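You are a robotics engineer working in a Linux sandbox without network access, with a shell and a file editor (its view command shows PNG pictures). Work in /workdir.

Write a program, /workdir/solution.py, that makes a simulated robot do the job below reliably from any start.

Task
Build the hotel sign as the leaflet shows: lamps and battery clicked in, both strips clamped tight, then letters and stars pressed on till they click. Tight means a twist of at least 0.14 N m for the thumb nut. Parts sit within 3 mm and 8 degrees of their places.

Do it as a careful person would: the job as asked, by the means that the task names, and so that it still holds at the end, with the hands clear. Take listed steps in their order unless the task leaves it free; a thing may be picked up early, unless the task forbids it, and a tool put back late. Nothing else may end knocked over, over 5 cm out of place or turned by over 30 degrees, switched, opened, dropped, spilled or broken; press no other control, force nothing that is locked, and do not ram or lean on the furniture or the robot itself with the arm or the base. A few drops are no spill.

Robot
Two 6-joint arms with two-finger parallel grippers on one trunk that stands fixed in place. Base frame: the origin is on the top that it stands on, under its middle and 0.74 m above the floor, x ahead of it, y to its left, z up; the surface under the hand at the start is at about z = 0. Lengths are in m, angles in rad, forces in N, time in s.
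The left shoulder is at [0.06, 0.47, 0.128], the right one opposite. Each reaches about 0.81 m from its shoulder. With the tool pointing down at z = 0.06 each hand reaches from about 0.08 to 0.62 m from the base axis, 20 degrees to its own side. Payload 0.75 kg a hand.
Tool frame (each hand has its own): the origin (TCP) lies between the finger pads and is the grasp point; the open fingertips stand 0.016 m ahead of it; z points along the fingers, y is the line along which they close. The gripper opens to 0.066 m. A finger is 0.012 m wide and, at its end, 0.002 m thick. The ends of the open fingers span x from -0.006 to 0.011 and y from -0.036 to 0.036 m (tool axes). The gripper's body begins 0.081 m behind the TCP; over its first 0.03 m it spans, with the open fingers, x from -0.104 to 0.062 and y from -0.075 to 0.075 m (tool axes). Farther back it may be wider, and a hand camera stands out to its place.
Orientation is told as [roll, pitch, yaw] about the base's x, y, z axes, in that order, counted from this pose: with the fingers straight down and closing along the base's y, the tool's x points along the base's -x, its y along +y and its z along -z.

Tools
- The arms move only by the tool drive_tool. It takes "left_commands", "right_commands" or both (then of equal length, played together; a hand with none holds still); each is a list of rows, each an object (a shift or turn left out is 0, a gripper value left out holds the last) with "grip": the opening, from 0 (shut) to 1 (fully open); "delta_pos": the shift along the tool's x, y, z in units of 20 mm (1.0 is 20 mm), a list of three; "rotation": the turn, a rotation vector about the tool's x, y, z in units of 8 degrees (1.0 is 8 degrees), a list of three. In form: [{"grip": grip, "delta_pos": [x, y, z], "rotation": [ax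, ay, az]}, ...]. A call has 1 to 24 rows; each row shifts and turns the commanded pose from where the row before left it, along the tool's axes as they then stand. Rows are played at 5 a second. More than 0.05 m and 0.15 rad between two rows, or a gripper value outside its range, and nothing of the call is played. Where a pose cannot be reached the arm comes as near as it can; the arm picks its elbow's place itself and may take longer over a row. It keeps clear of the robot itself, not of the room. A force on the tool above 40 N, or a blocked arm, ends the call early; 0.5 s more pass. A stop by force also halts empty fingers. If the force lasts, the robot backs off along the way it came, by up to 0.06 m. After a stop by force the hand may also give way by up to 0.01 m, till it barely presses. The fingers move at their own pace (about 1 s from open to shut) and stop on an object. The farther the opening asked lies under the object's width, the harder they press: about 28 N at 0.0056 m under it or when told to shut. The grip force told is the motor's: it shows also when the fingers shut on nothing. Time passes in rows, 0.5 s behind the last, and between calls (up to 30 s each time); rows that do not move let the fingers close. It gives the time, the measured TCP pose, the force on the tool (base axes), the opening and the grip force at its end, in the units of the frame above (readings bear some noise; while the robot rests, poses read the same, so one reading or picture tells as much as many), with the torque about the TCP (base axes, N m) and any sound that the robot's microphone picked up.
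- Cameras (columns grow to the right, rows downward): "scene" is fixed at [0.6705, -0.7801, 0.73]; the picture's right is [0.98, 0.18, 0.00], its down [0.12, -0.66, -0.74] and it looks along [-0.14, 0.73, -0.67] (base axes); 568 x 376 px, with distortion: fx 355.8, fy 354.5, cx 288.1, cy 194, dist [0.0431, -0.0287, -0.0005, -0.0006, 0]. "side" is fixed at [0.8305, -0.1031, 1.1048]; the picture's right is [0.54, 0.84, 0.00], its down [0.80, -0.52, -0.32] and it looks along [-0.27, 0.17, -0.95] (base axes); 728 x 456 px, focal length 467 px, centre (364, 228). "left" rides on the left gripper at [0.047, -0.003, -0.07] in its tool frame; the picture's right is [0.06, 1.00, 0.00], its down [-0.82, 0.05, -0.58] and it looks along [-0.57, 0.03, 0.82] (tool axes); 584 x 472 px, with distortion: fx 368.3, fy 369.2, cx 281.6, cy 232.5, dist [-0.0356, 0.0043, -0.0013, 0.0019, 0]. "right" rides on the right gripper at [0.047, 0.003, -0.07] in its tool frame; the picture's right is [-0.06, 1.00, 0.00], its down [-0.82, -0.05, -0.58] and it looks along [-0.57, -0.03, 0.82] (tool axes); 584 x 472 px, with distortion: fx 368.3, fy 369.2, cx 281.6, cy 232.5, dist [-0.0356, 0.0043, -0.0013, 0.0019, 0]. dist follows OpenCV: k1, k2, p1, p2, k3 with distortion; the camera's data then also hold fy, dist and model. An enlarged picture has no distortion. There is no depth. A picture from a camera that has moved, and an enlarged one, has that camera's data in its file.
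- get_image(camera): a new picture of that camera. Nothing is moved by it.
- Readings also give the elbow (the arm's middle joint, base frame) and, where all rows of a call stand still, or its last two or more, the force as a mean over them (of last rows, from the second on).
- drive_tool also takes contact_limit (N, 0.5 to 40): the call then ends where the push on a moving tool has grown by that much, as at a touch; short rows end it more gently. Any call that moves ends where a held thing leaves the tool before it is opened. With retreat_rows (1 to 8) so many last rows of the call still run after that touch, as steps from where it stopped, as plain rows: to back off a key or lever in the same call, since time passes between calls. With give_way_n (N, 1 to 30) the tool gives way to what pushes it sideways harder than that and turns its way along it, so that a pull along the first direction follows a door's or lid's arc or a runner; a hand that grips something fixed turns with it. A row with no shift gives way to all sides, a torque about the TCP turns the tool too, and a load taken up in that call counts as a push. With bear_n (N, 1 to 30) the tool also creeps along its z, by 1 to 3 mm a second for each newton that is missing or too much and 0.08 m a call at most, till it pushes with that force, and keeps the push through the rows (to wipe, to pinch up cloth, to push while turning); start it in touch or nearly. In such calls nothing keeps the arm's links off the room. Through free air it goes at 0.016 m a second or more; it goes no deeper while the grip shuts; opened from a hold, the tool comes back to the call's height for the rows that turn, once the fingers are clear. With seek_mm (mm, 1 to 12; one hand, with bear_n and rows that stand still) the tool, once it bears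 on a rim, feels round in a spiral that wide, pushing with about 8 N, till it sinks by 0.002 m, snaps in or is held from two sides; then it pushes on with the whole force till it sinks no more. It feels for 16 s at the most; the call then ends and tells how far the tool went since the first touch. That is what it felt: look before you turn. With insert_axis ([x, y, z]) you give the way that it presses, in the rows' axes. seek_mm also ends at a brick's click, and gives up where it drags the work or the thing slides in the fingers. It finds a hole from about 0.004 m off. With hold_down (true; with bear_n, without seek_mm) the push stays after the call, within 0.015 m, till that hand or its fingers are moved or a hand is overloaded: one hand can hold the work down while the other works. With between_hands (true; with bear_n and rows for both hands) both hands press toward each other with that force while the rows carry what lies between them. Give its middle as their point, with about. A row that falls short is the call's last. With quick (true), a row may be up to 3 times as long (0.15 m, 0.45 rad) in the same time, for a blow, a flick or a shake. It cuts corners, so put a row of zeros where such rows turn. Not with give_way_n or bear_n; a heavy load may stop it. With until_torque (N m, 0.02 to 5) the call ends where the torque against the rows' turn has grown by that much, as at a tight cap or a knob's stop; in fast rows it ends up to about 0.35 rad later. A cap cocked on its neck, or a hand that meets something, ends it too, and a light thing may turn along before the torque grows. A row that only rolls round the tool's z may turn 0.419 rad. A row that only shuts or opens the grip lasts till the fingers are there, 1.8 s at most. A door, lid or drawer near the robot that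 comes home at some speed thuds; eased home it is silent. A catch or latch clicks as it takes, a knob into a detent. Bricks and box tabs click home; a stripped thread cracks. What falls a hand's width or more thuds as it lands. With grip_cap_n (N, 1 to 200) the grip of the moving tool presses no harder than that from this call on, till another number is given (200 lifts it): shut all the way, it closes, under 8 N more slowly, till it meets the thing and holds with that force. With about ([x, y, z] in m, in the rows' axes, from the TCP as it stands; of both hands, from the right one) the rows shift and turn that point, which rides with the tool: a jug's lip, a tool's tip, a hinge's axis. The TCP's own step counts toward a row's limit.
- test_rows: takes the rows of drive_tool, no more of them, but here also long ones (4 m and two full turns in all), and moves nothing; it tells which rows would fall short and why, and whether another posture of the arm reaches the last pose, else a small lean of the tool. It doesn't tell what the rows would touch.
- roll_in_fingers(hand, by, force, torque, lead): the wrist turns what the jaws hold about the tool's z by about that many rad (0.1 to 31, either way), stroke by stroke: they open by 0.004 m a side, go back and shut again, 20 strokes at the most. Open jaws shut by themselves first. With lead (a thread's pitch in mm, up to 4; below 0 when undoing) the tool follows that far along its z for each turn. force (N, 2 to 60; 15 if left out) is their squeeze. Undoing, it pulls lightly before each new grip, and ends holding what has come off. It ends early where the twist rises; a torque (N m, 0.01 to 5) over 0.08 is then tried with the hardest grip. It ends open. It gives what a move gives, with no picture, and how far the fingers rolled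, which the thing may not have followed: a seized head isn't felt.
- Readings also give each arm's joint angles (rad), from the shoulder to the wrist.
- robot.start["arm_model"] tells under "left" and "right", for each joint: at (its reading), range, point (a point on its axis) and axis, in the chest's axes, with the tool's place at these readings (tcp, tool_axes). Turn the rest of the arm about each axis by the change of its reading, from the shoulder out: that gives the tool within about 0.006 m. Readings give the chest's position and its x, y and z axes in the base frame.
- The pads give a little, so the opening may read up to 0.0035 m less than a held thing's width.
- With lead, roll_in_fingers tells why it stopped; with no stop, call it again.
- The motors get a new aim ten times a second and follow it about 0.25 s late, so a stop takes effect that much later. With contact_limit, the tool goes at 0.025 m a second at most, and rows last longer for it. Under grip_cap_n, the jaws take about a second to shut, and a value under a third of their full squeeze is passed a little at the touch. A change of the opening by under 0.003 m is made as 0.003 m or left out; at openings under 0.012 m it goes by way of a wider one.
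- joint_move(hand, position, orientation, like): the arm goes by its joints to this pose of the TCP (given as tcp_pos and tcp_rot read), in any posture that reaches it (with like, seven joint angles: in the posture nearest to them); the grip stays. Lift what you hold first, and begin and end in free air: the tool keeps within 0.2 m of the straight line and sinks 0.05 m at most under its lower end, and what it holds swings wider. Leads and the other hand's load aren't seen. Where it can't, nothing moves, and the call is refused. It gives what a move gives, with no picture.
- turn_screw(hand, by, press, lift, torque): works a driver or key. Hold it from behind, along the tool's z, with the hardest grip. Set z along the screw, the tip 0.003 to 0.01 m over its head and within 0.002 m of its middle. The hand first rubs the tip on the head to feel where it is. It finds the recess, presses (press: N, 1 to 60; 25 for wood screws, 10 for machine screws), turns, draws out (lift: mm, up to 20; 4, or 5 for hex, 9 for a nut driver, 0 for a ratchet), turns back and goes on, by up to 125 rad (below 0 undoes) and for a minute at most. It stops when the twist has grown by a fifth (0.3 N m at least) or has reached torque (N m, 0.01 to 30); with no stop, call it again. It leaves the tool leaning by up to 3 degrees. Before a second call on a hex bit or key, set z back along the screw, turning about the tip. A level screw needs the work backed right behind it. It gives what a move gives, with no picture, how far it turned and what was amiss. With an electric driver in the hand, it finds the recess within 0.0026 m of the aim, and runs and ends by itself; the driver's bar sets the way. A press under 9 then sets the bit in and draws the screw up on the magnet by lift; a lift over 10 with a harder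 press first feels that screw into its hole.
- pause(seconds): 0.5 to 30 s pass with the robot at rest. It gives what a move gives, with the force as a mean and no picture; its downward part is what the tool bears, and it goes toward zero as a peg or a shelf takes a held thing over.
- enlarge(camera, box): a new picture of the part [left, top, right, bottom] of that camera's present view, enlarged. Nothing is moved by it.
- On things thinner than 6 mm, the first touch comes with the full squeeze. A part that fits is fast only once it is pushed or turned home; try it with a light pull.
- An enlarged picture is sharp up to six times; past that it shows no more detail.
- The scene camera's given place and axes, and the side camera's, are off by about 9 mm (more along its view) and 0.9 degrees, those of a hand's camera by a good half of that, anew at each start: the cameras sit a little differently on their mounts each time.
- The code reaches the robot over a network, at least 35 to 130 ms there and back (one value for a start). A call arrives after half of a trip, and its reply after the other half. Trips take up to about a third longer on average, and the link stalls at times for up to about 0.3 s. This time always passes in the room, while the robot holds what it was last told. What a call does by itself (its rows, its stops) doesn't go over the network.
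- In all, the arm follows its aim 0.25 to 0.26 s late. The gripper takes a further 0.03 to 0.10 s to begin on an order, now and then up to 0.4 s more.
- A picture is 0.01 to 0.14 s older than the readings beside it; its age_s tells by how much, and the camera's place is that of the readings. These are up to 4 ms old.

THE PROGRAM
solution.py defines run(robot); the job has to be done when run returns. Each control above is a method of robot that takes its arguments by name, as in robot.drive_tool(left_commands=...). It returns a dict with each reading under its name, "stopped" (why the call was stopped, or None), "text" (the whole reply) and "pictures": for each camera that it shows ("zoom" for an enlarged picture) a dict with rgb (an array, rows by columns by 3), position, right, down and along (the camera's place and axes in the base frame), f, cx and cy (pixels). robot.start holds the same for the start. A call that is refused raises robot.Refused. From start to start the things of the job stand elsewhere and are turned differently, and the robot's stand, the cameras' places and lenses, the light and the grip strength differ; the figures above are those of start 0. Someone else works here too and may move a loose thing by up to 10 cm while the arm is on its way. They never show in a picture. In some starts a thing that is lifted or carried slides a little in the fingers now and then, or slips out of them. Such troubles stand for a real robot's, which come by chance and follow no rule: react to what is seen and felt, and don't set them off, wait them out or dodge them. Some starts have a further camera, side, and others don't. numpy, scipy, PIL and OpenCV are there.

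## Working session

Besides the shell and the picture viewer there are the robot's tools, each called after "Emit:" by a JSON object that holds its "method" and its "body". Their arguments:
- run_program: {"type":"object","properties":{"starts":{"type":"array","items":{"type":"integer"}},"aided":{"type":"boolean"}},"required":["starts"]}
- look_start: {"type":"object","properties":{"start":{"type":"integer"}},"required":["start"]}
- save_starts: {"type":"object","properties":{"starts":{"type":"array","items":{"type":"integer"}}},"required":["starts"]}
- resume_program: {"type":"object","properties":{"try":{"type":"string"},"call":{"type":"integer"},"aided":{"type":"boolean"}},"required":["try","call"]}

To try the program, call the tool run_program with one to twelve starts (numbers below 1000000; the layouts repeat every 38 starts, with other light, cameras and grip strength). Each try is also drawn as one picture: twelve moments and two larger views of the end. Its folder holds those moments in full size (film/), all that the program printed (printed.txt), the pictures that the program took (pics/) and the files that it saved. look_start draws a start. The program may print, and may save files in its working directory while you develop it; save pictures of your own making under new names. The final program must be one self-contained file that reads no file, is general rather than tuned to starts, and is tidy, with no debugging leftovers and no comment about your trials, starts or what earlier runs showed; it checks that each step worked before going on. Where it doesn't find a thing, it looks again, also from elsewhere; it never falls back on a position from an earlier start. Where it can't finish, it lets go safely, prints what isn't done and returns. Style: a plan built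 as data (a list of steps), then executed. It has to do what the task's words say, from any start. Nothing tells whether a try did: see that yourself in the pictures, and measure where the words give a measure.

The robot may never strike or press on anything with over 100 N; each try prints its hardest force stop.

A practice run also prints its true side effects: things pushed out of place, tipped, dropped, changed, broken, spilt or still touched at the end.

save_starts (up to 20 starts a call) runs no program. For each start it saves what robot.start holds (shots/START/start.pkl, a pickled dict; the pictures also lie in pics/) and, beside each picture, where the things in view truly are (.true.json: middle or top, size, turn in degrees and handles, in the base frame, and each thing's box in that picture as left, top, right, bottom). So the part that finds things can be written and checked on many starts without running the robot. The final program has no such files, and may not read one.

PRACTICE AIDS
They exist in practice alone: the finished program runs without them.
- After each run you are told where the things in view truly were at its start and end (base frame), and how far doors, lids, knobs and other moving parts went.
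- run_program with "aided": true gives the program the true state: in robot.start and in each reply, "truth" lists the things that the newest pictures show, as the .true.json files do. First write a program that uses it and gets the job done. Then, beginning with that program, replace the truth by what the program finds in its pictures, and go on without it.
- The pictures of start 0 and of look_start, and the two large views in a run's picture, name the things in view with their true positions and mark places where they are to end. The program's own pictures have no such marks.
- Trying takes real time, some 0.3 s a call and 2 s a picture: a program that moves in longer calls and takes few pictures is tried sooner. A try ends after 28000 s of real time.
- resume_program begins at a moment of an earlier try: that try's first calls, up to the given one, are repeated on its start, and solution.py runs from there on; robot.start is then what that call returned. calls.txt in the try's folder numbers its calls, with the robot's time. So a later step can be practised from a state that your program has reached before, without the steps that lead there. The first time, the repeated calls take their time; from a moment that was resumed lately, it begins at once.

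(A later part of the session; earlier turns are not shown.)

```bash
cd /workdir && cat src/a_math.py src/b_shape.py src/c_view.py
```

```text
import math
from collections import namedtuple
from functools import partial

import numpy as np
import cv2
from scipy import ndimage
from scipy.spatial.transform import Rotation

cv2.setNumThreads(1)

MM = 0.001
DEG = math.pi / 180
TURN = 2 * math.pi
UP = np.array([0.0, 0.0, 1.0])
DOWN = np.diag([-1.0, 1.0, -1.0])


# ---------------------------------------------------------------- frames

def about(axis, angle):
    R, i, j = np.zeros(np.shape(angle) + (3, 3)), (axis + 1) % 3, (axis + 2) % 3
    c, s = np.cos(angle), np.sin(angle)
    R[..., axis, axis], R[..., i, i], R[..., j, j], R[..., j, i], R[..., i, j] = 1, c, c, s, -s
    return R


rx, ry, rz = (partial(about, axis) for axis in range(3))


def rexp(v):
    return cv2.Rodrigues(np.array(v, float))[0]


def rlog(R):
    return Rotation.from_matrix(R).as_rotvec()


def stack(*parts):
    return np.stack(np.broadcast_arrays(*parts), -1)


def every(*values):
    """All combinations of these values, as one flat array for each."""
    return [a.ravel() for a in np.meshgrid(*values, indexing="ij")]


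def frame(R=np.eye(3), p=(0, 0, 0)):
    T = np.zeros(np.broadcast_shapes(R.shape[:-2], np.shape(p)[:-1]) + (4, 4))
    T[..., :3, :3], T[..., :3, 3], T[..., 3, 3] = R, p, 1
    return T


def flat(x, y, z=0.0, yaw=0.0):
    return frame(rz(yaw), stack(x, y, z))


def inv(T):
    R = np.swapaxes(T[..., :3, :3], -1, -2)
    return frame(R, -(R @ T[..., :3, 3:])[..., 0])


def apply(T, P):
    if T.ndim == 2:
        return np.asarray(P, float) @ T[:3, :3].T + T[:3, 3]
    return np.asarray(P, float) @ np.swapaxes(T[..., :3, :3], -1, -2) + T[..., None, :3, 3]


def shifted(T, d):
    return frame(T[..., :3, :3], T[..., :3, 3] + d)


def nudge(d):
    return frame(rexp(d[3:]), d[:3])


def offset(A, B):
    """Shift and turn that lead from frame A to frame B, in A's axes."""
    D = inv(A) @ B
    return np.r_[D[:3, 3], rlog(D[:3, :3])]


def norm(v):
    return float(np.linalg.norm(v))


def unit(v):
    return v / np.maximum(np.linalg.norm(v, axis=-1, keepdims=True), 1e-12)


def wrap(a, period=TURN):
    return (a + period / 2) % period - period / 2


def yaw_of(T):
    return math.atan2(T[1, 0] - T[0, 1], T[0, 0] + T[1, 1])


def tilt_of(T):
    return math.acos(np.clip(T[2, 2], -1, 1))


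def spread(shift, turn):
    """Covariance of a pose from its shifts in mm and its turns in degrees."""
    return np.diag(np.r_[np.ones(3) * shift * MM, np.ones(3) * turn * DEG] ** 2)


def skew(v):
    return np.array([[0, -v[2], v[1]], [v[2], 0, -v[0]], [-v[1], v[0], 0]])


def carry(cov, T):
    """Covariance of a frame that is fixed at T in the frame whose covariance is cov."""
    Rt = T[:3, :3].T
    J = np.block([[Rt, -Rt @ skew(T[:3, 3])], [np.zeros((3, 3)), Rt]])
    return J @ cov @ J.T


# ---------------------------------------------------------------- shapes

# How the colour changes from outside an edge to inside it; ANY takes every change.
ANY = (0, 0, 0)
DARK = (-0.45, -0.45, -0.45)
LIGHT = (0.45, 0.45, 0.45)
RED = (0.8, -0.9, 0)
PINK = (0.6, -1.2, -0.6)
WHITE = (-0.15, 0.2, 0.9)
YELLOW = (0.5, 0.4, -1.1)
ORANGE = (0.4, -0.3, -0.8)
BLUE = (-0.8, -0.2, 0.8)


def box(x0, x1, y0, y1, radius=0.0):
    corners = np.array([(x1, y0), (x1, y1), (x0, y1), (x0, y0)], float)
    if not radius:
        return corners
    inward = np.array([(-1, 1), (-1, -1), (1, -1), (1, 1)]) * radius
    angles = [np.linspace(k - 1, k, 4) * math.pi / 2 for k in range(4)]
    return np.vstack([c + i + radius * np.c_[np.cos(a), np.sin(a)]
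                      for c, i, a in zip(corners, inward, angles)])


def ring(x, y, radius, n=12, inner=None, phase=math.pi / 2):
    a = phase + np.arange(n) * 2 * math.pi / n
    r = np.where(np.arange(n) % 2, inner or radius, radius)
    return np.c_[x + r * np.cos(a), y + r * np.sin(a)]


def disc(radius):
    return cv2.getStructuringElement(cv2.MORPH_ELLIPSE, (2 * radius + 1,) * 2)


class Shape:
    """The edges of a thing made of upright prisms and flat prints. It is drawn in mm,
    with outlines running counter-clockwise and holes clockwise."""

    CELL = 0.5 * MM

    def __init__(self, step=1.5, bevel=0.0):
        self.step, self.bevel, self.rows, self.solids = step, bevel, [], []

    def edge(self, a, b, face, other, colour, crease=0.0, printed=False, weight=1.0, step=None):
        a, b = np.array([a, b], float) - self.bevel * np.add(face, other)
        length = norm(b - a)
        n = max(1, round(length / (step or self.step)))
        for t in (np.arange(n) + 0.5) / n:
            self.rows.append(np.r_[(a + t * (b - a)) * MM, (b - a) / length, face, other, colour,
                                   crease, printed, weight])

    @staticmethod
    def sides(outline):
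        for a, b in zip(outline, np.roll(outline, -1, 0)):
            yield a, b, unit(np.array([b[1] - a[1], a[0] - b[0], 0.0]))

    def mark(self, outline, z, colour, weight=1.0, step=None):
        for a, b, out in self.sides(np.array(outline, float)):
            self.edge((*a, z), (*b, z), UP, out, colour, printed=True, weight=weight, step=step)
        return self

    def sockets(self, places):
        """Add the round holes of the underside."""
        for x, y, radius in places:
            for a, b, out in self.sides(ring(x, y, radius)):
                self.edge((*a, 0), (*b, 0), -UP, out, DARK, printed=True, step=0.8)
        return self

    def prism(self, outline, z0, z1, colour, crease=0.5, foot=1.0, weight=1.0, step=None):
        outline = np.array(outline, float)
        sides = list(self.sides(outline))
        for (a, b, out), (_, c, nxt) in zip(sides, sides[1:] + sides[:1]):
            self.edge((*a, z1), (*b, z1), UP, out, colour, crease, weight=weight, step=step)
            if foot:
                self.edge((*a, z0), (*b, z0), -UP, out, colour, crease, weight=weight * foot, step=step)
            if np.cross(out, nxt)[2] > 0:
                sharp = 0.6 * crease * (out @ nxt < 0.5)
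                self.edge((*b, z0), (*b, z1), out, nxt, colour, sharp, weight=weight, step=step)
        return self.solid(outline, z0 if self.is_hole(outline) else z1)

    @staticmethod
    def is_hole(outline):
        return cv2.contourArea(outline.astype(np.float32), oriented=True) < 0

    def solid(self, outline, z):
        self.solids.append((np.array(outline, float) * MM, z * MM))
        return self

    def add(self, other, T):
        R = T[:3, :3]
        for r in other.rows:
            self.rows.append(np.r_[apply(T, r[:3]), (r[3:12].reshape(3, 3) @ R.T).ravel(), r[12:17], r[17] / 2])
        self.solids += [(o @ R[:2, :2].T + T[:2, 3], z + T[2, 3]) for o, z in other.solids]
        return self

    def done(self):
        r = np.array(self.rows)
        self.point, self.along, self.face, self.other, self.colour = np.split(r[:, :15], 5, 1)
        self.crease, self.printed, self.weight = r[:, 15], r[:, 16] > 0, r[:, 17]
        corners = np.vstack([o for o, _ in self.solids])
        self.low, self.high = corners.min(0), corners.max(0)
        self.top = max(z for _, z in self.solids)
        self.corner = self.low - 2 * self.CELL
        size = np.ceil((self.high - self.corner) / self.CELL).astype(int) + 3
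        self.height = np.full(size[::-1], -1.0, np.float32)
        for outline, z in self.solids:
            cells = np.round((outline - self.corner) / self.CELL * 16).astype(np.int32)
            filled = cv2.fillPoly(self.height.copy(), [cells], float(z), shift=4)
            self.height = filled if self.is_hole(outline) else np.maximum(self.height, filled)
        self.height = cv2.erode(self.height, np.ones((3, 3)))
        return self

    def height_at(self, P):
        ij = np.round((P[..., :2] - self.corner) / self.CELL).astype(int)
        ij = np.clip(ij, 0, np.array(self.height.shape[::-1]) - 1)
        return self.height[ij[..., 1], ij[..., 0]]

    def seen_from(self, eye):
        """Indices, expected colour changes and weights of the edge points that an eye sees."""
        ray = unit(eye - self.point)
        a, b = (ray * self.face).sum(1), (ray * self.other).sum(1)
        outline = ((a > 0) != (b > 0)) | self.printed
        weight = self.weight * np.where(outline, 1.0, self.crease * (a > 0.03) * (b > 0.03))
        weight[self.printed & (a < 0.1)] = 0
        index = np.flatnonzero(weight > 0)
        ray, start = ray[index], self.point[index] + 0.2 * MM * (self.face + self.other)[index]
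        length = np.abs(self.top * (ray[:, 2] > 0) - start[:, 2]) / np.maximum(np.abs(ray[:, 2]), 0.2)
        path = start[:, None] + ray[:, None] * (length[:, None] * np.linspace(0.03, 1, 24) ** 1.3)[..., None]
        index = index[((self.height_at(path) < path[..., 2] + 0.3 * MM) | (path[..., 2] < 0.3 * MM)).all(1)]
        return index, self.colour[index] * outline[index, None], weight[index]


# ---------------------------------------------------------------- pictures

class Fit:
    """A pose found in a picture, its covariance, the share of the thing's edges that were in
    view, and the share of these that were found (support). Evidence also grows with their number."""

    def __init__(self, pose, cov, support=0.0, share=0.0, edges=0.0):
        self.pose, self.cov, self.support, self.share, self.edges = pose, cov, support, share, edges
        self.evidence = edges * (support - 0.35)


class View:
    """A picture without distortion, its camera's frame, and a mask of what may be used."""

    def __init__(self, picture, camera=None):
        rgb = np.ascontiguousarray(picture["rgb"])
        self.f = np.array([picture["f"], picture.get("fy", picture["f"])])
        self.c = np.array([picture["cx"], picture["cy"]])
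        self.size = np.array(rgb.shape[1::-1])
        self.free = np.ones(rgb.shape[:2], np.uint8)
        if np.any(picture.get("dist", 0)):
            K = np.array([[self.f[0], 0, self.c[0]], [0, self.f[1], self.c[1]], [0, 0, 1]])
            maps = cv2.initUndistortRectifyMap(K, np.array(picture["dist"], float), None, K,
                                               tuple(self.size), cv2.CV_32FC1)
            rgb = cv2.remap(rgb, *maps, cv2.INTER_CUBIC, borderMode=cv2.BORDER_REPLICATE)
            self.free = cv2.remap(self.free, *maps, cv2.INTER_NEAREST)
        self.free = cv2.erode(self.free, np.ones((5, 5)), borderValue=0)
        self.rgb = cv2.GaussianBlur(rgb.astype(np.float32), (0, 0), 0.7)
        self.camera, self.plans, self.seeming = self.told(picture) if camera is None else camera, {}, []

    @staticmethod
    def told(picture):
        u, _, v = np.linalg.svd(np.c_[picture["right"], picture["down"], picture["along"]])
        return frame(u @ v, picture["position"])

    def pixels(self, P, T=np.eye(4)):
        C = apply(inv(self.camera) @ T, P)
        return C[..., :2] / np.maximum(C[..., 2:], 0.004) * self.f + self.c

    def on_plane(self, uv, z):
        uv = np.asarray(uv, float)
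        ray = np.concatenate([(uv - self.c) / self.f, np.ones(uv.shape[:-1] + (1,))], -1) @ self.camera[:3, :3].T
        return self.camera[:3, 3] + ray * ((z - self.camera[2, 3]) / np.minimum(ray[..., 2:], -0.02))

    def sample(self, uv, image=None):
        image = self.rgb if image is None else image
        uv = np.asarray(uv, np.float32)
        out = cv2.remap(image, uv.reshape(len(uv), -1, 2), None, cv2.INTER_LINEAR, borderMode=cv2.BORDER_REPLICATE)
        return out.reshape(uv.shape[:-1] + image.shape[2:])

    def hide(self, hull):
        cv2.fillConvexPoly(self.free, np.round(hull).astype(np.int32), 0)
        cv2.polylines(self.free, [np.round(hull).astype(np.int32)], True, 0, 7)

    def usable(self, uv):
        ij = np.clip(np.round(uv).astype(int), 0, self.size - 1)
        return self.free[ij[..., 1], ij[..., 0]] > 0

    def edges(self, shape, T):
        """The edge points of a shape at pose T that show: place, pixel, inward normal,
        expected colour change, weight, and how a change of pose moves each along its normal."""
        M = inv(self.camera) @ T
        index, colour, weight = shape.seen_from(inv(M)[:3, 3])
        C = apply(M, shape.point[index])
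        uv = self.pixels(shape.point[index], T)
        keep = (C[:, 2] > 0.02) & self.usable(uv)
        index, colour, weight, C, uv = index[keep], colour[keep], weight[keep], C[keep], uv[keep]
        P = shape.point[index]
        plane = unit(np.cross(C, shape.along[index] @ M[:3, :3].T))
        outward = np.where(shape.printed[index, None], 0, shape.face[index]) + shape.other[index]
        plane *= -np.sign((plane * (outward @ M[:3, :3].T)).sum(1, keepdims=True) + 1e-12)
        normal = unit(plane[:, :2] / self.f)
        slope = normal * self.f
        pull = np.c_[slope, -(slope * C[:, :2]).sum(1) / C[:, 2]] / C[:, 2:] @ M[:3, :3]
        return P, uv, normal, colour, weight, np.c_[pull, np.cross(P, pull)]

    def response(self, uv, normal, colour, reach):
        """Strength of the expected edge at whole pixels up to reach along each normal."""
        steps = np.arange(-reach - 1, reach + 2)[None, :, None] * normal[:, None] + uv[:, None]
        aside = normal[:, None, ::-1] * [1, -1]
        profile = sum(self.sample(steps + k * aside) for k in (-1.2, 0, 1.2)) / 3
        change = (profile[:, 2:] - profile[:, :-2]) / 2
        signed = (change * colour[:, None]).sum(2)
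        strength = np.where(colour.any(1)[:, None], signed, 0.75 * np.linalg.norm(change, axis=2))
        return np.maximum(strength, 0) * self.usable(steps[:, 1:-1])

    def match(self, uv, normal, colour, reach):
        """Distance along each normal to the likeliest edge, and how clear that edge is (0 to 1)."""
        r = self.response(uv, normal, colour, math.ceil(reach) + 1)
        left, mid, right = r[:, :-2], r[:, 1:-1], r[:, 2:]
        where = np.arange(mid.shape[1]) - mid.shape[1] // 2
        where = where + np.clip(0.5 * (right - left) / np.maximum(2 * mid - left - right, 1e-6), -0.5, 0.5)
        merit = (mid >= left) * (mid >= right) * np.sqrt(mid) * np.exp(-0.9 * (where / reach) ** 2)
        best = (np.arange(len(r)), merit.argmax(1))
        return where[best], np.clip((mid[best] - 1.5) / 6, 0, 1) * (merit[best] > 0)

    def fit(self, shape, T, cov, reaches=(6, 4, 3, 2, 2), mean=None):
        """Refine the pose T of a shape by its edges; mean and cov tell what is known beforehand."""
        mean = T if mean is None else mean
        prior = np.linalg.inv(cov)
        for reach in reaches:
            _, uv, normal, colour, weight, J = self.edges(shape, T)
            if len(uv) < 12:
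                return Fit(T, cov)
            gap, clear = self.match(uv, normal, colour, reach)
            away, d = offset(mean, T), np.zeros(6)
            for width in np.geomspace(reach, max(0.3 * reach, 0.6), 4):
                w = weight * clear / (1 + ((gap - J @ d) / width) ** 2) ** 2
                info = J.T @ (J * w[:, None]) + prior
                d = np.linalg.solve(info, J.T @ (w * gap) - prior @ away)
            T = T @ nudge(d)
            found = clear * np.exp(-0.5 * ((gap - J @ d) / 1.0) ** 2)
        whole = shape.seen_from(apply(inv(T), self.camera[:3, 3]))[2].sum()
        edges = weight.sum()
        return Fit(T, np.linalg.inv(info), weight @ found / edges, edges / max(whole, 1), edges)

    def slide(self, shape, T, cov, tries=3000, keep=1):
        """The poses among many drawn from cov whose edges agree best with the picture."""
        _, uv, normal, colour, weight, J = self.edges(shape, T)
        if len(uv) < 12:
            return [T]
        pick = np.linspace(0, len(uv) - 1, min(len(uv), 400)).astype(int)
        uv, normal, colour, weight, J = uv[pick], normal[pick], colour[pick], weight[pick], J[pick]
        root = np.linalg.cholesky(cov)
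        moves = (J @ root).astype(np.float32)
        scale = float(np.median(np.linalg.norm(moves, axis=1)))
        reach = int(np.clip(3.5 * scale, 6, 70))
        table = np.minimum(self.response(uv, normal, colour, reach), 14) * weight[:, None]
        table = np.pad(table, ((0, 0), (1, 1))).astype(np.float32)
        rows, chance = np.arange(len(uv)) * table.shape[1], np.random.default_rng(1)
        pool, size = np.zeros((1, 6), np.float32), 1.2
        while True:
            blur = max(0.8, 0.22 * size * scale)
            soft = cv2.GaussianBlur(table, (2 * int(3 * blur) + 1, 1), blur) * math.sqrt(blur)
            drawn = pool[chance.integers(len(pool), size=tries)] + size * chance.standard_normal((tries, 6), np.float32)
            drawn = np.vstack([pool, drawn])
            cells = np.clip(np.rint(drawn @ moves.T).astype(np.int32) + reach + 1, 0, 2 * reach + 2)
            score = soft.ravel()[cells + rows].mean(1) - 0.01 * (drawn ** 2).sum(1)
            order, chosen = np.argsort(-score)[:300], []
            for k in order:
                if all(np.abs(moves @ (drawn[k] - c)).max() > 2 * blur + 1 for c in chosen):
                    chosen.append(drawn[k])
                    if len(chosen) == 8:
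                        break
            pool, size, tries = np.array(chosen), size * 0.4, 1500
            if blur <= 0.8:
                return [T @ nudge(root @ c) for c in pool[:keep]]

    def track(self, shape, T, cov, keep=3):
        """The best fit of a shape that is known to lie within cov of the pose T."""
        fits = [self.fit(shape, start, cov, (4, 3, 2, 2), T) for start in self.slide(shape, T, cov, keep=keep)]
        fits.append(self.fit(shape, T, cov))
        prior, most = np.linalg.inv(cov), max(1, *(fit.edges for fit in fits))

        def merit(fit):
            away = offset(T, fit.pose)
            return fit.evidence / most - 0.003 * away @ prior @ away

        if shape.high[0] > 0.1:
            best = max(fits, key=merit).pose
            fits += [self.fit(shape, best @ flat(x * MM, 0), cov, (3, 2, 2), T) for x in (-3, 3)]
        return max(fits, key=merit)


class Plan:
    """A picture as seen square onto a plane, for finding outlines that lie in or near that plane."""

    LEVELS, PAD = 5, 60

    def __init__(self, view, plane, area, cell):
        coarse = stack(*every(np.arange(area[0], area[1], 0.01), np.arange(area[2], area[3], 0.01)), 0.0)
        seen = coarse[view.usable(view.pixels(coarse, plane))]
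        self.plane, self.cell, self.maps, self.empty = plane, cell, {}, len(seen) < 20
        if not self.empty:
            self.corner = seen.min(0) - (0.01, 0.01, 0)
            xs, ys = (np.arange(self.corner[k], seen[:, k].max() + 0.01, cell) for k in (0, 1))
            uv = view.pixels(stack(xs[None], ys[:, None], 0.0), plane)
            seen = view.usable(uv)
            size = np.median(np.linalg.norm(np.diff(uv, axis=0), axis=2)[seen[1:]])
            image = view.sample(uv, cv2.GaussianBlur(view.rgb, (0, 0), 0.35 * size))
            inner = cv2.erode(seen.astype(np.float32), np.ones((3, 3)))[..., None]
            self.slopes = [cv2.Sobel(image, cv2.CV_32F, 1 - k, k, scale=0.125) * inner for k in (0, 1)]

    def strengths(self, colour):
        """How clear an edge is near each cell, for 24 directions of its inward normal."""
        if colour not in self.maps:
            self.maps[colour] = []
            if any(colour):
                gx, gy = (cv2.transform(g, np.float32([colour])) for g in self.slopes)
            else:
                xx, xy, yy = (0.56 * (self.slopes[i] * self.slopes[j]).sum(2) for i, j in ((0, 0), (0, 1), (1, 1)))
            for angle in np.arange(24) * TURN / 24:
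                c, s = math.cos(angle), math.sin(angle)
                if any(colour):
                    across, along = c * gx + s * gy, np.abs(c * gy - s * gx)
                else:
                    square = c * c * xx + 2 * c * s * xy + s * s * yy
                    across, along = np.sqrt(np.abs(square)), np.sqrt(np.abs(xx + yy - square))
                clear = np.sqrt(np.clip((across - 1.2 * along - 2) / 20, 0, 1))
                clear = cv2.convertScaleAbs(clear + cv2.dilate(clear, np.ones((3, 3))), alpha=self.LEVELS / 2)
                self.maps[colour].append(np.pad(clear, self.PAD))
        return self.maps[colour]

    def search(self, shape, height, yaws, count, points):
        """Scores and poses of the best places for a shape whose level at this height is the plane."""
        if self.empty:
            return []
        index = np.flatnonzero(shape.face[:, 2] > 0.9)
        total = np.cumsum(shape.weight[index])
        index = index[np.searchsorted(total, (np.arange(points) + 0.5) / points * total[-1])]
        size, whole = self.slopes[0].shape[:2], points * self.LEVELS
        self.maps = {colour: self.strengths(colour) for colour in set(map(tuple, shape.colour[index]))}
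        maps = [self.maps[tuple(colour)] for colour in shape.colour[index]]
        middle = np.r_[(shape.point.min(0) + shape.point.max(0))[:2] / 2, 0]
        best, turned = np.zeros(size, np.min_scalar_type(whole)), np.zeros(size, np.float32)
        for yaw in yaws:
            cells = np.rint((shape.point[index] - middle) @ rz(yaw).T / self.cell).astype(int)
            inward = -shape.other[index] @ rz(yaw).T
            sectors = np.rint(np.arctan2(inward[:, 1], inward[:, 0]) / TURN * 24).astype(int) % 24
            score = np.zeros_like(best)
            for (j, i, _), sector, strength in zip(cells.clip(-self.PAD, self.PAD) + self.PAD, sectors, maps):
                score += strength[sector][i:i + size[0], j:j + size[1]]
            turned[score > best] = yaw
            best = np.maximum(best, score)
        best = cv2.GaussianBlur(best.astype(np.float32), (3, 3), 0.4) / whole
        peaks = np.argwhere(best >= np.maximum(cv2.dilate(best, np.ones((9, 9))), 0.1))
        peaks = sorted(map(tuple, peaks), key=lambda k: -best[k])[:count]
        return [(best[i, j], self.plane @ flat(*(self.corner[:2] + np.array([j, i]) * self.cell), -height,
                                               float(turned[i, j])) @ frame(p=-middle)) for i, j in peaks]
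```

```bash
cd /workdir && cat src/d_models.py exp/dbg.py dev.py
```

```text
# ---------------------------------------------------------------- the kit (mm; z = 0 is a thing's underside)

FLOOR, RIM, STRIP, BAR = 6.2, 22, 5, 8
ROW, END = 35, 131
LAMP_PLACES = ((-76, -ROW), (0, -ROW), (76, -ROW), (-30, ROW))
BATTERY_PLACE = (62, ROW)
LETTER_X = dict(zip("HOTEL", (-92, -46, 0, 46, 92)))
STAR_X = (-60, 0, 60)
BORNE = {"letter strip": list(LETTER_X.items()), "star strip": [("star", x) for x in STAR_X]}
OUTLINES = {
    "H": [(-17, -20), (-7, -20), (-7, -4.5), (7, -4.5), (7, -20), (17, -20),
          (17, 20), (7, 20), (7, 4.5), (-7, 4.5), (-7, 20), (-17, 20)],
    "O": box(-17, 17, -20, 20, 6),
    "T": [(-5, -20), (5, -20), (5, 10), (17, 10), (17, 20), (-17, 20), (-17, 10), (-5, 10)],
    "E": [(-17, -20), (17, -20), (17, -11), (-7, -11), (-7, -4.5), (12, -4.5),
          (12, 4.5), (-7, 4.5), (-7, 11), (17, 11), (17, 20), (-17, 20)],
    "L": [(-17, -20), (17, -20), (17, -10), (-7, -10), (-7, 20), (-17, 20)],
}
PINS = {
    "letter strip": [(x, y, 2.5) for x, y in ((-104, 0), (-80, 0), (-58, 0), (-34, 0), (0, 15), (0, -13),
                                              (34, 12), (34, -12), (80, 12), (101, -15))],
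    "star strip": [(x, 0, 4) for x in STAR_X],
}
O_HOLE = box(-7, 7, -11, 11)[::-1]
LETTERING = (
    [(-25.7, -5), (-18, -5), (-18, -3), (-23.1, -3), (-23.1, 5), (-25.7, 5)],
    [(-17.2, -5), (-9, -5), (-9, -3), (-14.7, -3), (-14.7, -0.8), (-9.5, -0.8), (-9.5, 1), (-14.7, 1),
     (-14.7, 3), (-9.1, 3), (-9.1, 5), (-17.2, 5)],
    [(-8, -5), (-3, -5), (-0.3, -3.7), (1, -1.2), (1, 1.2), (-0.3, 3.7), (-3, 5), (-8, 5)],
    [(-5.5, 3), (-3.2, 2.9), (-1.7, 1.2), (-1.7, -1.2), (-3.2, -2.9), (-5.5, -3)],
    [(9, -5.2), (11.5, -4.3), (12.6, -1.8), (11.6, 0.9), (8, 1.8), (12, 2.8), (9.3, 5.1), (6.4, 3.8),
     (5.2, 0), (6.3, -4)],
    [(20, -5), (22.7, -5), (26.1, 5), (23.6, 5), (21.4, -2.6), (19.1, 5), (16.6, 5)],
)


def case_shape():
    s = Shape(3).prism(box(-142, 142, -61, 61), 6, RIM, DARK, crease=0.2, foot=0.5, weight=0.4)
    for side in (-1, 1):
        channel = box(-121, 121, ROW * side - 22, ROW * side + 22)
        s.prism(channel[::-1], FLOOR, RIM, DARK, crease=0.3, foot=0).mark(channel, FLOOR, LIGHT)
        for y in (ROW * side - 6, ROW * side + 6):
            s.mark(box(-118, 118, y - 1.5, y + 1.5), FLOOR, ORANGE)
    for (x, y), half in [(p, 12) for p in LAMP_PLACES] + [(BATTERY_PLACE, 19)]:
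        for k in (-half, half):
            s.prism(ring(x + k, y, 2.5, 10), FLOOR, FLOOR + 6, DARK, crease=0, step=1)
    for outline in LETTERING:
        s.mark(outline, RIM, LIGHT, step=1)
    for x in (-END, END):
        s.prism(ring(x, 0, 2.9, 10), RIM, 46.5, LIGHT, step=1.5)
        for y in (-ROW, ROW):
            s.prism(ring(x, y, 2.5, 10), RIM, 35, ANY, weight=0.5, step=1.5)
    return s


def letter_shape(letter):
    s = Shape(1.2, bevel=0.24 * (letter != "O")).prism(OUTLINES[letter], 0, 14, RED)
    return s.prism(O_HOLE, 0, 14, RED) if letter == "O" else s


def lamp_shape(colour):
    s = Shape(1.2).prism(box(-21, 21, -9, 9, 3), 0, 12.7, colour).sockets([(-12, 0, 2.4), (12, 0, 2.4)])
    for x in (-13, 0, 13):
        s.prism(ring(x, 0, 3.8, 16), 12.7, 13.3, YELLOW, crease=0)
    return s


def battery_shape():
    s = Shape(1.2).prism(box(-28, 28, -14, 14, 3), 0, 15, (-0.55, 0, 0.85))
    for row in s.rows:
        row[12:15] *= abs(row[0]) > 8.2 * MM
    for k in (-1, 1):
        s.edge((8.2 * k, -14, 15), (8.2 * k, 14, 15), UP, (-k, 0, 0), BLUE, printed=True)
    return s.sockets([(-19, 0, 2.4), (19, 0, 2.4)])


def bar_shape(colour, hole):
    s = Shape(1.5).prism(box(-10, 10, -58, 58), 0, BAR, colour)
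    for y in (-ROW, 0, ROW):
        s.mark(ring(0, y, 3.5, 16), BAR, hole)
    return s


def printed(s, kind, x, z):
    """Add to a shape the print that shows where a letter or a star goes."""
    if kind == "star":
        return s.mark(ring(x, 0, 19.8, 10, 9.8), z, (0.8, 0.5, -0.3), step=1.2)
    for outline in (O_HOLE, box(-17, 17, -20, 20)) if kind == "O" else (OUTLINES[kind],):
        s.mark(np.array(outline) + (x, 0), z, PINK, step=1.5)
    return s


def strip_shape(kind, colour, hole):
    s = Shape(2).prism(box(-141, 141, -25, 25), 0, STRIP, colour)
    for x in (-END, END):
        s.mark(ring(x, 0, 3.4, 16), STRIP, hole)
    for part, x in BORNE[kind]:
        printed(s, part, x, STRIP)
    return s


def board_shape(rails=()):
    s = Shape(5).prism(box(-150, 150, -125, 125), 0, 6, (0.8, 0.1, -0.9), crease=0, foot=0.3)
    for x, y in rails:
        s.solid(box(x - 5, x + 5, -120, y), 16)
    return s


def leaflet_shape():
    """The card in its own plane: its rim and its two large pictures of the sign."""
    s, middle, scale = Shape(3).solid(box(0, 1, 0, 1), 0), np.array([101.4, 46.4]), 0.568
    s.mark(box(-210, 210, 0, 297), 0, LIGHT, step=6).mark(box(33, 168.7, 40.4, 78.8), 0, DARK)
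    s.mark([(-161, 62), (-47, 41.7), (-35.5, 62.5), (-153, 82.2)], 0, DARK)
    s.edge((-174.4, 38.4, 0), (-44.5, 13.4, 0), UP, (-0.19, -0.98, 0), DARK, printed=True)
    for letter, x in LETTER_X.items():
        s.mark(middle + scale * (np.array(OUTLINES[letter]) + (x, -ROW)), 0, (0, -0.7, -0.7), weight=0.3)
    for x in STAR_X:
        s.mark(middle + scale * ring(x, ROW, 20, 10, 10), 0, ORANGE, weight=0.3)
    return s


def finger_shape(opening):
    """The edges of the two fingers in the tool's frame; the opening is in mm."""
    s = Shape(1).solid(box(0, 1, 0, 1), -1000)
    for k in (-1, 1):
        front, back, heel, ridge = ((x, k * (opening / 2 + y), z) for x, y, z in FINGER)
        s.edge(front, back, -UP, (0, -k, 0), DARK, printed=True, step=0.7)
        s.edge(back, heel, -UP, (0, -k, 0), DARK, printed=True)
        s.edge(front, ridge, -UP, (1, 0, 0), DARK, printed=True)
    return s.done()


RAILED = ("letter strip", "star strip", "bar")
TRAY = board_shape(((-110, 120), (-25, 120), (100, 20))).done()
FINGER = ((9.2, 0, 15.5), (-1.1, 0, 15.5), (-15, 3.65, -25), (15.1, 14.1, -15))
TIP = np.array([4.0, 0, 15.5]) * MM
SHAPES = {
    "case": case_shape().done(),
    "leaflet": leaflet_shape().done(),
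    "board": board_shape().done(),
    "lamp": lamp_shape(WHITE).done(),
    "battery": battery_shape().done(),
    "letter strip": strip_shape("letter strip", WHITE, DARK).done(),
    "star strip": strip_shape("star strip", BLUE, ANY).done(),
    "bar": bar_shape(WHITE, DARK).done(),
    "nut": Shape(1).prism(ring(0, 0, 10.9, 24), 0, 14, DARK).mark(ring(0, 0, 3.5, 16), 14, ANY).done(),
    "star": Shape(1.2, bevel=0.14).prism(ring(0, 0, 19, 10, 9.5), 0, 12, ANY, crease=1).done(),
    **{letter: letter_shape(letter).done() for letter in OUTLINES},
}
PRINTS = {kind: printed(Shape(1).solid(box(0, 1, 0, 1), 0), kind, 0, 0).done() for kind in (*OUTLINES, "star")}

# Bars and lamps are bright while they lie, but may look dark under the gripper.
HANDLED = {**SHAPES, "bar": bar_shape(ANY, ANY).done(), "lamp": lamp_shape(ANY).done()}


import time, pickle, resource
_LOG=open('log.txt','w',buffering=1)
np.set_printoptions(precision=1,suppress=True,linewidth=220)
def log(*a): print(*a,file=_LOG)
def six(d): return np.r_[d[:3]/MM,d[3:]/DEG]
def p4(T): return np.r_[T[:3,3]/MM,yaw_of(T)/DEG,tilt_of(T)/DEG]
def ints(a): return np.round(a).astype(int)
def lean_of(T): return round(math.acos(np.clip(-T[2,2],-1,1))/DEG*(1 if T[2,0]>=0 else -1))
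_CALLS=[0]; _DEPTH=[0]
def _note(s,tag,r,q0):
    n=s.name
    extra=[(k,v) for k,v in r.items() if not k.startswith(('left','right','chest','time','text','stopped','pictures','truth','stops so'))]
    log('    ',n[0],tag,'#%d'%_CALLS[0],'t',r['time'],'tip',s.tip*1000,'dq',ints((s.q-q0)*1000),'lag',ints((s.aim-s.q)*1000),'F',s.force,'Mz',r[n+'_moment'][2],'w %.1f'%(s.width*1000),r[n+'_gripper_force'],r['stopped'] or '',extra or '')
def _wrap(name):
    f=getattr(Hand,name)
    def g(s,*a,**k):
        q0=s.q; _DEPTH[0]+=1
        try: r=f(s,*a,**k)
        finally: _DEPTH[0]-=1
        if not _DEPTH[0]: _note(s,name,s.reply,q0)
        return r
    setattr(Hand,name,g)
for _n in ('jump','play','glide','inch','bear','roll','grip'): _wrap(_n)
_N=[0]; _LAST=[]
def shot(v,items,tag,keep=False):
    im=np.clip(v.rgb,0,255).astype(np.uint8)[:,:,::-1].copy()
    free=v.free; v.free=getattr(v,'free0',free)
    _N[0]+=1
    pickle.dump(dict(png=cv2.imencode('.png',im)[1],f=v.f,c=v.c,free=cv2.imencode('.png',v.free)[1],camera=v.camera,poses=[T for _,T in items],built=_B[0].world.built if _B else []),open(f'v{_N[0]:03d}_{tag}.pkl','wb'))
    for shape,T in items:
        _,uv,n,col,w,J=v.edges(shape,T)
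        if not len(uv): continue
        gap,clear=v.match(uv,n,col,2)
        for p,g,c in zip(uv,gap,clear):
            x,y=p.round().astype(int)
            cv2.rectangle(im,(x,y),(x,y),(0,255,0) if abs(g)<1 and c>0.4 else (255,0,255),-1)
    v.free=free
    cv2.imwrite(f'v{_N[0]:03d}_{tag}.jpg',im,[1,90]); return 'v%03d'%_N[0]
def dump(sc,name='world.pkl'):
    pickle.dump(dict(things=[(t.kind,t.pose,t.shape is TRAY) for t in sc.world.things],state=sc.calibration.state),open(name,'wb'))
def after(cls,name):
    def deco(h):
        f=getattr(cls,name)
        def g(s,*a,**k):
            try: r=f(s,*a,**k)
            except Trouble as e:
                if not hasattr(e,'seen'):
                    e.seen=1; log('!!! TROUBLE in',name,e,shot(_LAST[0],[(t.shape,t.pose) for t in _B[0].world.things],'trouble') if _LAST else '')
                raise
            h(s,r,*a,**k); return r
        setattr(cls,name,g)
    return deco
_B=[]; _FIT=[]
@after(Hand,'look')
def _(s,v): _LAST[:]=[v]; v.free0=v.free.copy()
@after(View,'track')
def _(s,f,*a,**k): _FIT[:]=[f]
@after(World,'settle')
def _(s,f,*a,**k): _FIT[:]=[f]
@after(World,'find')
def _(s,out,views,wanted,*a,**k):
    if any(n>0 for n in wanted.values()): log('  find',{k:n for k,n in wanted.items() if n>0},' | '.join('%s %.2f/%.2f %s'%(o.kind,o.fit.support,o.fit.share,ints(p4(o.pose))) for o in out))
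@after(Scout,'find_all')
def _(s,r,views,**k): log('  shots',*[shot(v,[(t.shape,t.pose) for t in s.world.things],'survey') for v in views])
_CS=['']
@after(Scout,'see_case')
def _(s,T,h,v,*a,**k):
    _CS[0]='case %.2f %s'%(_FIT[0].support,None if T is None else p4(T))
    if T is None or not h.load and k.get('anew',True): log('  ',_CS[0],'err',h.error/DEG,shot(v,[(s.case.shape,s.case.pose if T is None else T)],'case'))
@after(Scout,'survey')
def _(s,r): dump(s)
@after(Planner,'route')
def _(s,r,thing,seat): log('  route',thing.kind,ints(p4(thing.pose)),r[0] and (r[0].name,'lean',lean_of(r[1]),'open',round(r[2]*1000),'tip',ints(apply(inv(thing.pose)@r[1],TIP)*1000).tolist(),'elbow %.2f'%r[0].ik(r[1])[2]))
@after(Planner,'onward')
def _(s,r,hand,thing,holds,*a):
    if len(holds)==1: log('  onward %.1f'%r[0],r[2] is not None and (ints(p4(r[2])).tolist(),'SEAT' if r[3] is not None else 'REST','lean',lean_of(r[2]@holds[0]),'elbow %.2f'%hand.ik(r[2]@holds[0])[2]),'tip',apply(holds[0],TIP)*1000,'firm',firmness(thing.kind,holds))
@after(Planner,'case_drag')
def _(s,r,*a): log('  DRAG',ints(p4(s.case.pose)),r and ('->',ints(p4(r[3][-1])).tolist(),r[0].name,ints(apply(r[1],TIP)*1000).tolist(),'lean',lean_of(r[1]),len(r[3])))
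@after(Builder,'see_thing')
def _(s,r,view,thing): log('  thing %.2f'%_FIT[0].support,p4(thing.pose),'change',six(r),shot(_LAST[0],[(thing.shape,thing.pose)],'thing'))
@after(Builder,'see_load')
def _(s,v,hand,doubt=None):
    if doubt is not None: log('  load %.2f'%hand.support,'K',hand.hold[:3,3]*1000,shot(v,[(hand.load.shape,hand.load.pose)],'load'))
@after(Builder,'sight')
def _(s,T,hand,seat,anew=False):
    P=hand.pose@hand.hold
    log('  sight %.2f rel'%hand.support,six(offset(T,P)),'K',hand.hold[:3,3]*1000,_CS[0],shot(_LAST[0],[(hand.load.shape,P),(s.case.shape,T@inv(seat))],'sight'))
@after(Builder,'see_nut')
def _(s,r,hand,*a): log('  nut height %.1f'%(r[1]*1000),'miss',(r[0]-apply(hand.pose,SPINDLE))*1000,_CS[0],shot(_LAST[0],[(s.case.shape,s.case.pose)],'nut'))
@after(Builder,'keep')
def _(s,r,thing,seat): log('  KEPT',thing.kind,p4(seat),shot(_LAST[0],[(s.case.shape,s.case.pose)],'kept'))
@after(Builder,'see_laid')
def _(s,T,hand,thing,*a): log('  laid rel',six(offset(T,thing.pose)),_CS[0],shot(_LAST[0],[(thing.shape,thing.pose)],'laid'))
for _n in ('thumb','pick','put','fetch','enter','click','lay','tighten','bring','drag','recover'): after(Builder,_n)(lambda *a,**k:None)
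class _Counted:
    def __init__(s,r): s.r=r; s.start=r.start; s.Refused=r.Refused
    def __getattr__(s,n):
        f=getattr(s.r,n)
        def g(*a,**k):
            try: out=f(*a,**k)
            except s.Refused as e: log('!!! REFUSED',n,e); raise
            _CALLS[0]+=1; return out
        return g
def _save(b,k):
    r=b.robot; rel=b.world.reliefs; b.world.reliefs={}; b.robot=None
    for h in b.hands: h.robot=None
    st=dict(things=[(t.kind,t.pose,t.shape is TRAY,t.misses) for t in b.world.things],built=b.world.built,expected=b.expected,cal=(b.calibration.state,b.calibration.doubt,[b.calibration.last[h] for h in b.hands]),
        hands=[{k:v for k,v in h.__dict__.items() if k not in('reply','error')} for h in b.hands],step=k,calls=_CALLS[0])
    pickle.dump(st,open(f'step{k:02d}.pkl','wb')); b.robot=r; b.world.reliefs=rel
    for h in b.hands: h.robot=r
def _restore(robot,f):
    st=pickle.load(open(f,'rb')); b=Builder.__new__(Builder); b.robot=robot; b.world=World(); b.scene=np.zeros(3); b.failed=[]; b.trying=[]; b.expected=st['expected']
    for k,T,tr,m in st['things']:
        t=Thing(k,T); t.misses=m; b.world.things.append(t)
        if tr: t.shape=TRAY
    b.world.build(st['built']); hs=[]
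    for d in st['hands']:
        h=Hand.__new__(Hand); h.__dict__.update(d); h.robot=robot; h.reply=dict(stopped=None); hs.append(h)
    b.hands=b.left,b.right=tuple(hs); c=b.calibration=Calibration(b.hands); c.state[:]=st['cal'][0]; c.doubt=st['cal'][1]; c.known=True; c.last=dict(zip(hs,st['cal'][2]))
    b.ease={h:Ease(h,b.world.of('leaflet')) for h in b.hands}
    _CALLS[0]=st['calls']; return b,st['step']
RESUME=None; STOP=99; TRIES=8
def run(robot):
    robot=_Counted(robot); plan=make_plan()
    b,k0=_restore(robot,RESUME) if RESUME else (Builder(robot),0)
    _B[:]=[b]
    for k,step in list(enumerate(plan))[k0:STOP]:
        if k: _save(b,k)
        log('STEP',k,step.title,'call',_CALLS[0],'t',max(h.reply.get('time',0) for h in b.hands),'cpu %.0f MB %.0f'%(time.process_time(),resource.getrusage(resource.RUSAGE_SELF).ru_maxrss/1024))
        if not perform(b,step,TRIES): print('FAILED at',k,step.title); log('FAILED'); return
    log('DONE'); print('DONE')
import pickle, glob, sys, time, json
_ns=globals()
for _f in sorted(glob.glob('/workdir/src/[a-m]_*.py')): exec(compile(open(_f).read(),_f,'exec'),_ns)
from mont import mont
def draw(v,items,scale=2,crop=None):
    im=cv2.resize(np.clip(v.rgb,0,255).astype(np.uint8)[:,:,::-1],None,fx=scale,fy=scale,interpolation=cv2.INTER_CUBIC)
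    m=cv2.resize(v.free,None,fx=scale,fy=scale,interpolation=cv2.INTER_NEAREST)
    cs,_=cv2.findContours(m,cv2.RETR_LIST,cv2.CHAIN_APPROX_SIMPLE); cv2.drawContours(im,cs,-1,(255,120,0),1)
    for shape,T in items:
        _,uv,n,col,w,J=v.edges(shape,T)
        if not len(uv): continue
        gap,clear=v.match(uv,n,col,2)
        for p,g,c in zip(uv,gap,clear):
            x,y=((p+0.5)*scale-0.5).round().astype(int)
            cv2.rectangle(im,(x,y),(x+(scale>1),y+(scale>1)),(0,255,0) if abs(g)<1 and c>0.4 else (255,0,255),-1)
    if crop is not None:
        x,y,r=[int(k*scale) for k in crop]; im=cv2.copyMakeBorder(im,r,r,r,r,0); x=np.clip(x,0,im.shape[1]-2*r); y=np.clip(y,0,im.shape[0]-2*r); im=im[y:y+2*r,x:x+2*r].copy()
    return im
def rectify(v,T,z,xr,yr,res,grid=10):
    xs=np.arange(xr[0],xr[1],res); ys=np.arange(yr[1],yr[0],-res); X,Y=np.meshgrid(xs,ys)
    uv=v.pixels(np.stack([X,Y,0*X+z],-1)*MM,T).astype(np.float32)
    im=np.clip(cv2.remap(v.rgb,uv,None,cv2.INTER_CUBIC),0,255).astype(np.uint8)[:,:,::-1].copy()
    if grid:
      for x in np.arange(np.ceil(xr[0]/grid)*grid,xr[1],grid):
        for y in np.arange(np.ceil(yr[0]/grid)*grid,yr[1],grid):
            cv2.drawMarker(im,(int(round((x-xr[0])/res)),int(round((yr[1]-y)/res))),(0,200,0) if abs(x)>1e-6 and abs(y)>1e-6 else (255,0,255),cv2.MARKER_CROSS,5,1)
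    return im
def pk(f): return pickle.load(open(f,'rb'))
np.set_printoptions(precision=2,suppress=True,linewidth=160)
def six(d): return np.r_[d[:3]/MM,d[3:]/DEG]
def loadv(f):
    d=pk(f); v=View.__new__(View); v.rgb=(cv2.imdecode(d['png'],1)[:,:,::-1]+0.5 if 'png' in d else d['rgb']).astype(np.float32); v.f,v.c,v.free,v.camera=d['f'],d['c'],cv2.imdecode(d['free'],0) if 'png' in d else d['free'],d['camera']; v.built=d.get('built'); v.size=np.array(v.rgb.shape[1::-1]); v.plans={}; v.seeming=[]; return v,d['poses']
class FakeRobot:
    def __init__(s,n): s.start=pk(f'/workdir/shots/{n}/start.pkl')
def restore(run,k):
    import __main__
    for n in ('Thing','Shape','Hand'): setattr(__main__,n,globals()[n])
    class U(pickle.Unpickler):
        def find_class(s,m,n): return globals()[n] if n in('Thing','Shape','Hand') else super().find_class(m,n)
    st=U(open(f'/workdir/runs/{run}/step{k:02d}.pkl','rb')).load(); b=Builder.__new__(Builder); b.robot=None; b.world=World(); b.scene=np.zeros(3); b.failed=[]; b.trying=[]; b.expected=st['expected']
    for k,T,tr,m in st['things']:
        t=Thing(k,T); t.misses=m; b.world.things.append(t)
        if tr: t.shape=TRAY
    b.world.build(st['built']); hs=[]
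    for d in st['hands']:
        h=Hand.__new__(Hand); h.__dict__.update(d); h.reply=dict(stopped=None); hs.append(h)
    b.hands=b.left,b.right=tuple(hs); c=b.calibration=Calibration(b.hands); c.state[:]=st['cal'][0]; c.doubt=st['cal'][1]; c.known=True
    b.ease={h:Ease(h,b.world.of('leaflet')) for h in b.hands}; return b
def p4(T): return np.r_[T[:3,3]/MM,yaw_of(T)/DEG,tilt_of(T)/DEG].round(1)
```

```bash
cd /workdir && grep -v '^     ' runs/027_start15/log.txt | grep -n "find\|STEP 2[2-4]\|TROUBLE\|route star" | cut -c1-420 | head -70
```

```text
2:  find {'leaflet': 1} leaflet 0.83/1.00 [ 329 -124   28   93   61]
3:  find {'case': 1} case 0.84/0.84 [ 548 -189    2    8    2]
8:  find {'leaflet': 1} leaflet 0.76/0.71 [ 312 -123    4   94   60]
11:  find {'board': 2} board 0.94/0.84 [528 198   0   0   0] | board 0.71/0.77 [ 532 -432    0    0    0]
12:  find {'letter strip': 1, 'star strip': 1} letter strip 0.97/1.00 [ 533 -440   17  180    0]
13:  find {'star strip': 1, 'bar': 2, 'battery': 1, 'nut': 2, 'lamp': 4, 'H': 1, 'O': 1, 'T': 1, 'E': 1, 'L': 1, 'star': 3} lamp 0.99/1.00 [415 255   6   2   0] | lamp 0.98/1.00 [475 274   6 119   0] | E 0.95/1.00 [434 191   7  11   0] | H 0.94/1.00 [548 214   7 174   0] | bar 0.93/1.00 [ 462 -323   14   90    6] | battery 0.95/1.00 [ 567 -325    6   75    1] | lamp 0.98/0.98 [552 135   7  84   1] | T 0.95/1.00 [664 
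15:  find {'star strip': 1} 
16:  find {'star strip': 1} 
18:  find {'star strip': 1} 
19:  find {'star strip': 1} 
21:  find {'star strip': 1} 
22:  find {'star strip': 1} 
24:  find {'star strip': 1} 
25:  find {'star strip': 1} 
27:  find {'star strip': 1} 
28:  find {'star strip': 1} 
30:  find {'star strip': 1} 
31:  find {'star strip': 1} 
33:  find {'star strip': 1} 
34:  find {'star strip': 1} 
36:  find {'star strip': 1} 
37:  find {'star strip': 1} 
39:  find {'star strip': 1} 
40:  find {'star strip': 1} 
42:  find {'star strip': 1} 
43:  find {'star strip': 1} 
145:  find {'star strip': 1} 
146:  find {'star strip': 1} 
148:  find {'star strip': 1} 
149:  find {'star strip': 1} 
151:  find {'star strip': 1} 
152:  find {'star strip': 1} 
154:  find {'star strip': 1} 
155:  find {'star strip': 1} 
157:  find {'star strip': 1} 
158:  find {'star strip': 1} 
160:  find {'star strip': 1} 
161:  find {'star strip': 1} 
163:  find {'star strip': 1} 
164:  find {'star strip': 1} 
166:  find {'star strip': 1} 
167:  find {'star strip': 1} 
169:  find {'star strip': 1} 
170:  find {'star strip': 1} 
172:  find {'star strip': 1} 
173:  find {'star strip': 1} 
175:  find {'star strip': 1} 
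176:  find {'star strip': 1} 
178:  find {'star strip': 1} 
179:  find {'star strip': 1} 
181:  find {'star strip': 1} 
182:  find {'star strip': 1} 
184:  find {'star strip': 1} 
185:  find {'star strip': 1} 
187:  find {'star strip': 1} 
188:  find {'star strip': 1} 
190:  find {'star strip': 1} 
191:  find {'star strip': 1} 
193:  find {'star strip': 1} 
194:  find {'star strip': 1} 
196:  find {'star strip': 1} 
197:  find {'star strip': 1} 
199:  find {'star strip': 1} 
200:  find {'star strip': 1} 
202:  find {'star strip': 1} 
203:  find {'star strip': 1} 
205:  find {'star strip': 1} 
206:  find {'star strip': 1} 
208:  find {'star strip': 1} 
209:  find {'star strip': 1} 
```

```bash
cd /workdir && ls runs/027_start15 | grep -v "^v" | head -50; ls runs | tail -30; df -h /workdir | tail -1
```

```text
calls.txt
film
film.png
log.txt
pics
printed.txt
solution.py
step01.pkl
step02.pkl
step03.pkl
step04.pkl
step05.pkl
step06.pkl
step07.pkl
step08.pkl
step09.pkl
step10.pkl
step11.pkl
step12.pkl
step13.pkl
step14.pkl
step15.pkl
step16.pkl
step17.pkl
step18.pkl
step19.pkl
step20.pkl
step21.pkl
step22.pkl
step23.pkl
step24.pkl
world.pkl
019_start3
019_start37
020_start37
021_start1
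021_start27
021_start3
021_start5
022_start5
023_start27
023_start5
024_start27
024_start5
025_start1
025_start22
025_start3
025_start37
025_start5
025_start8
026_start0
026_start1
026_start2
026_start3
026_start30
026_start8
027_start0
027_start15
027_start16
027_start19
027_start7
027_start8
/dev/vda        252G  9.4G   72G  12% /
```

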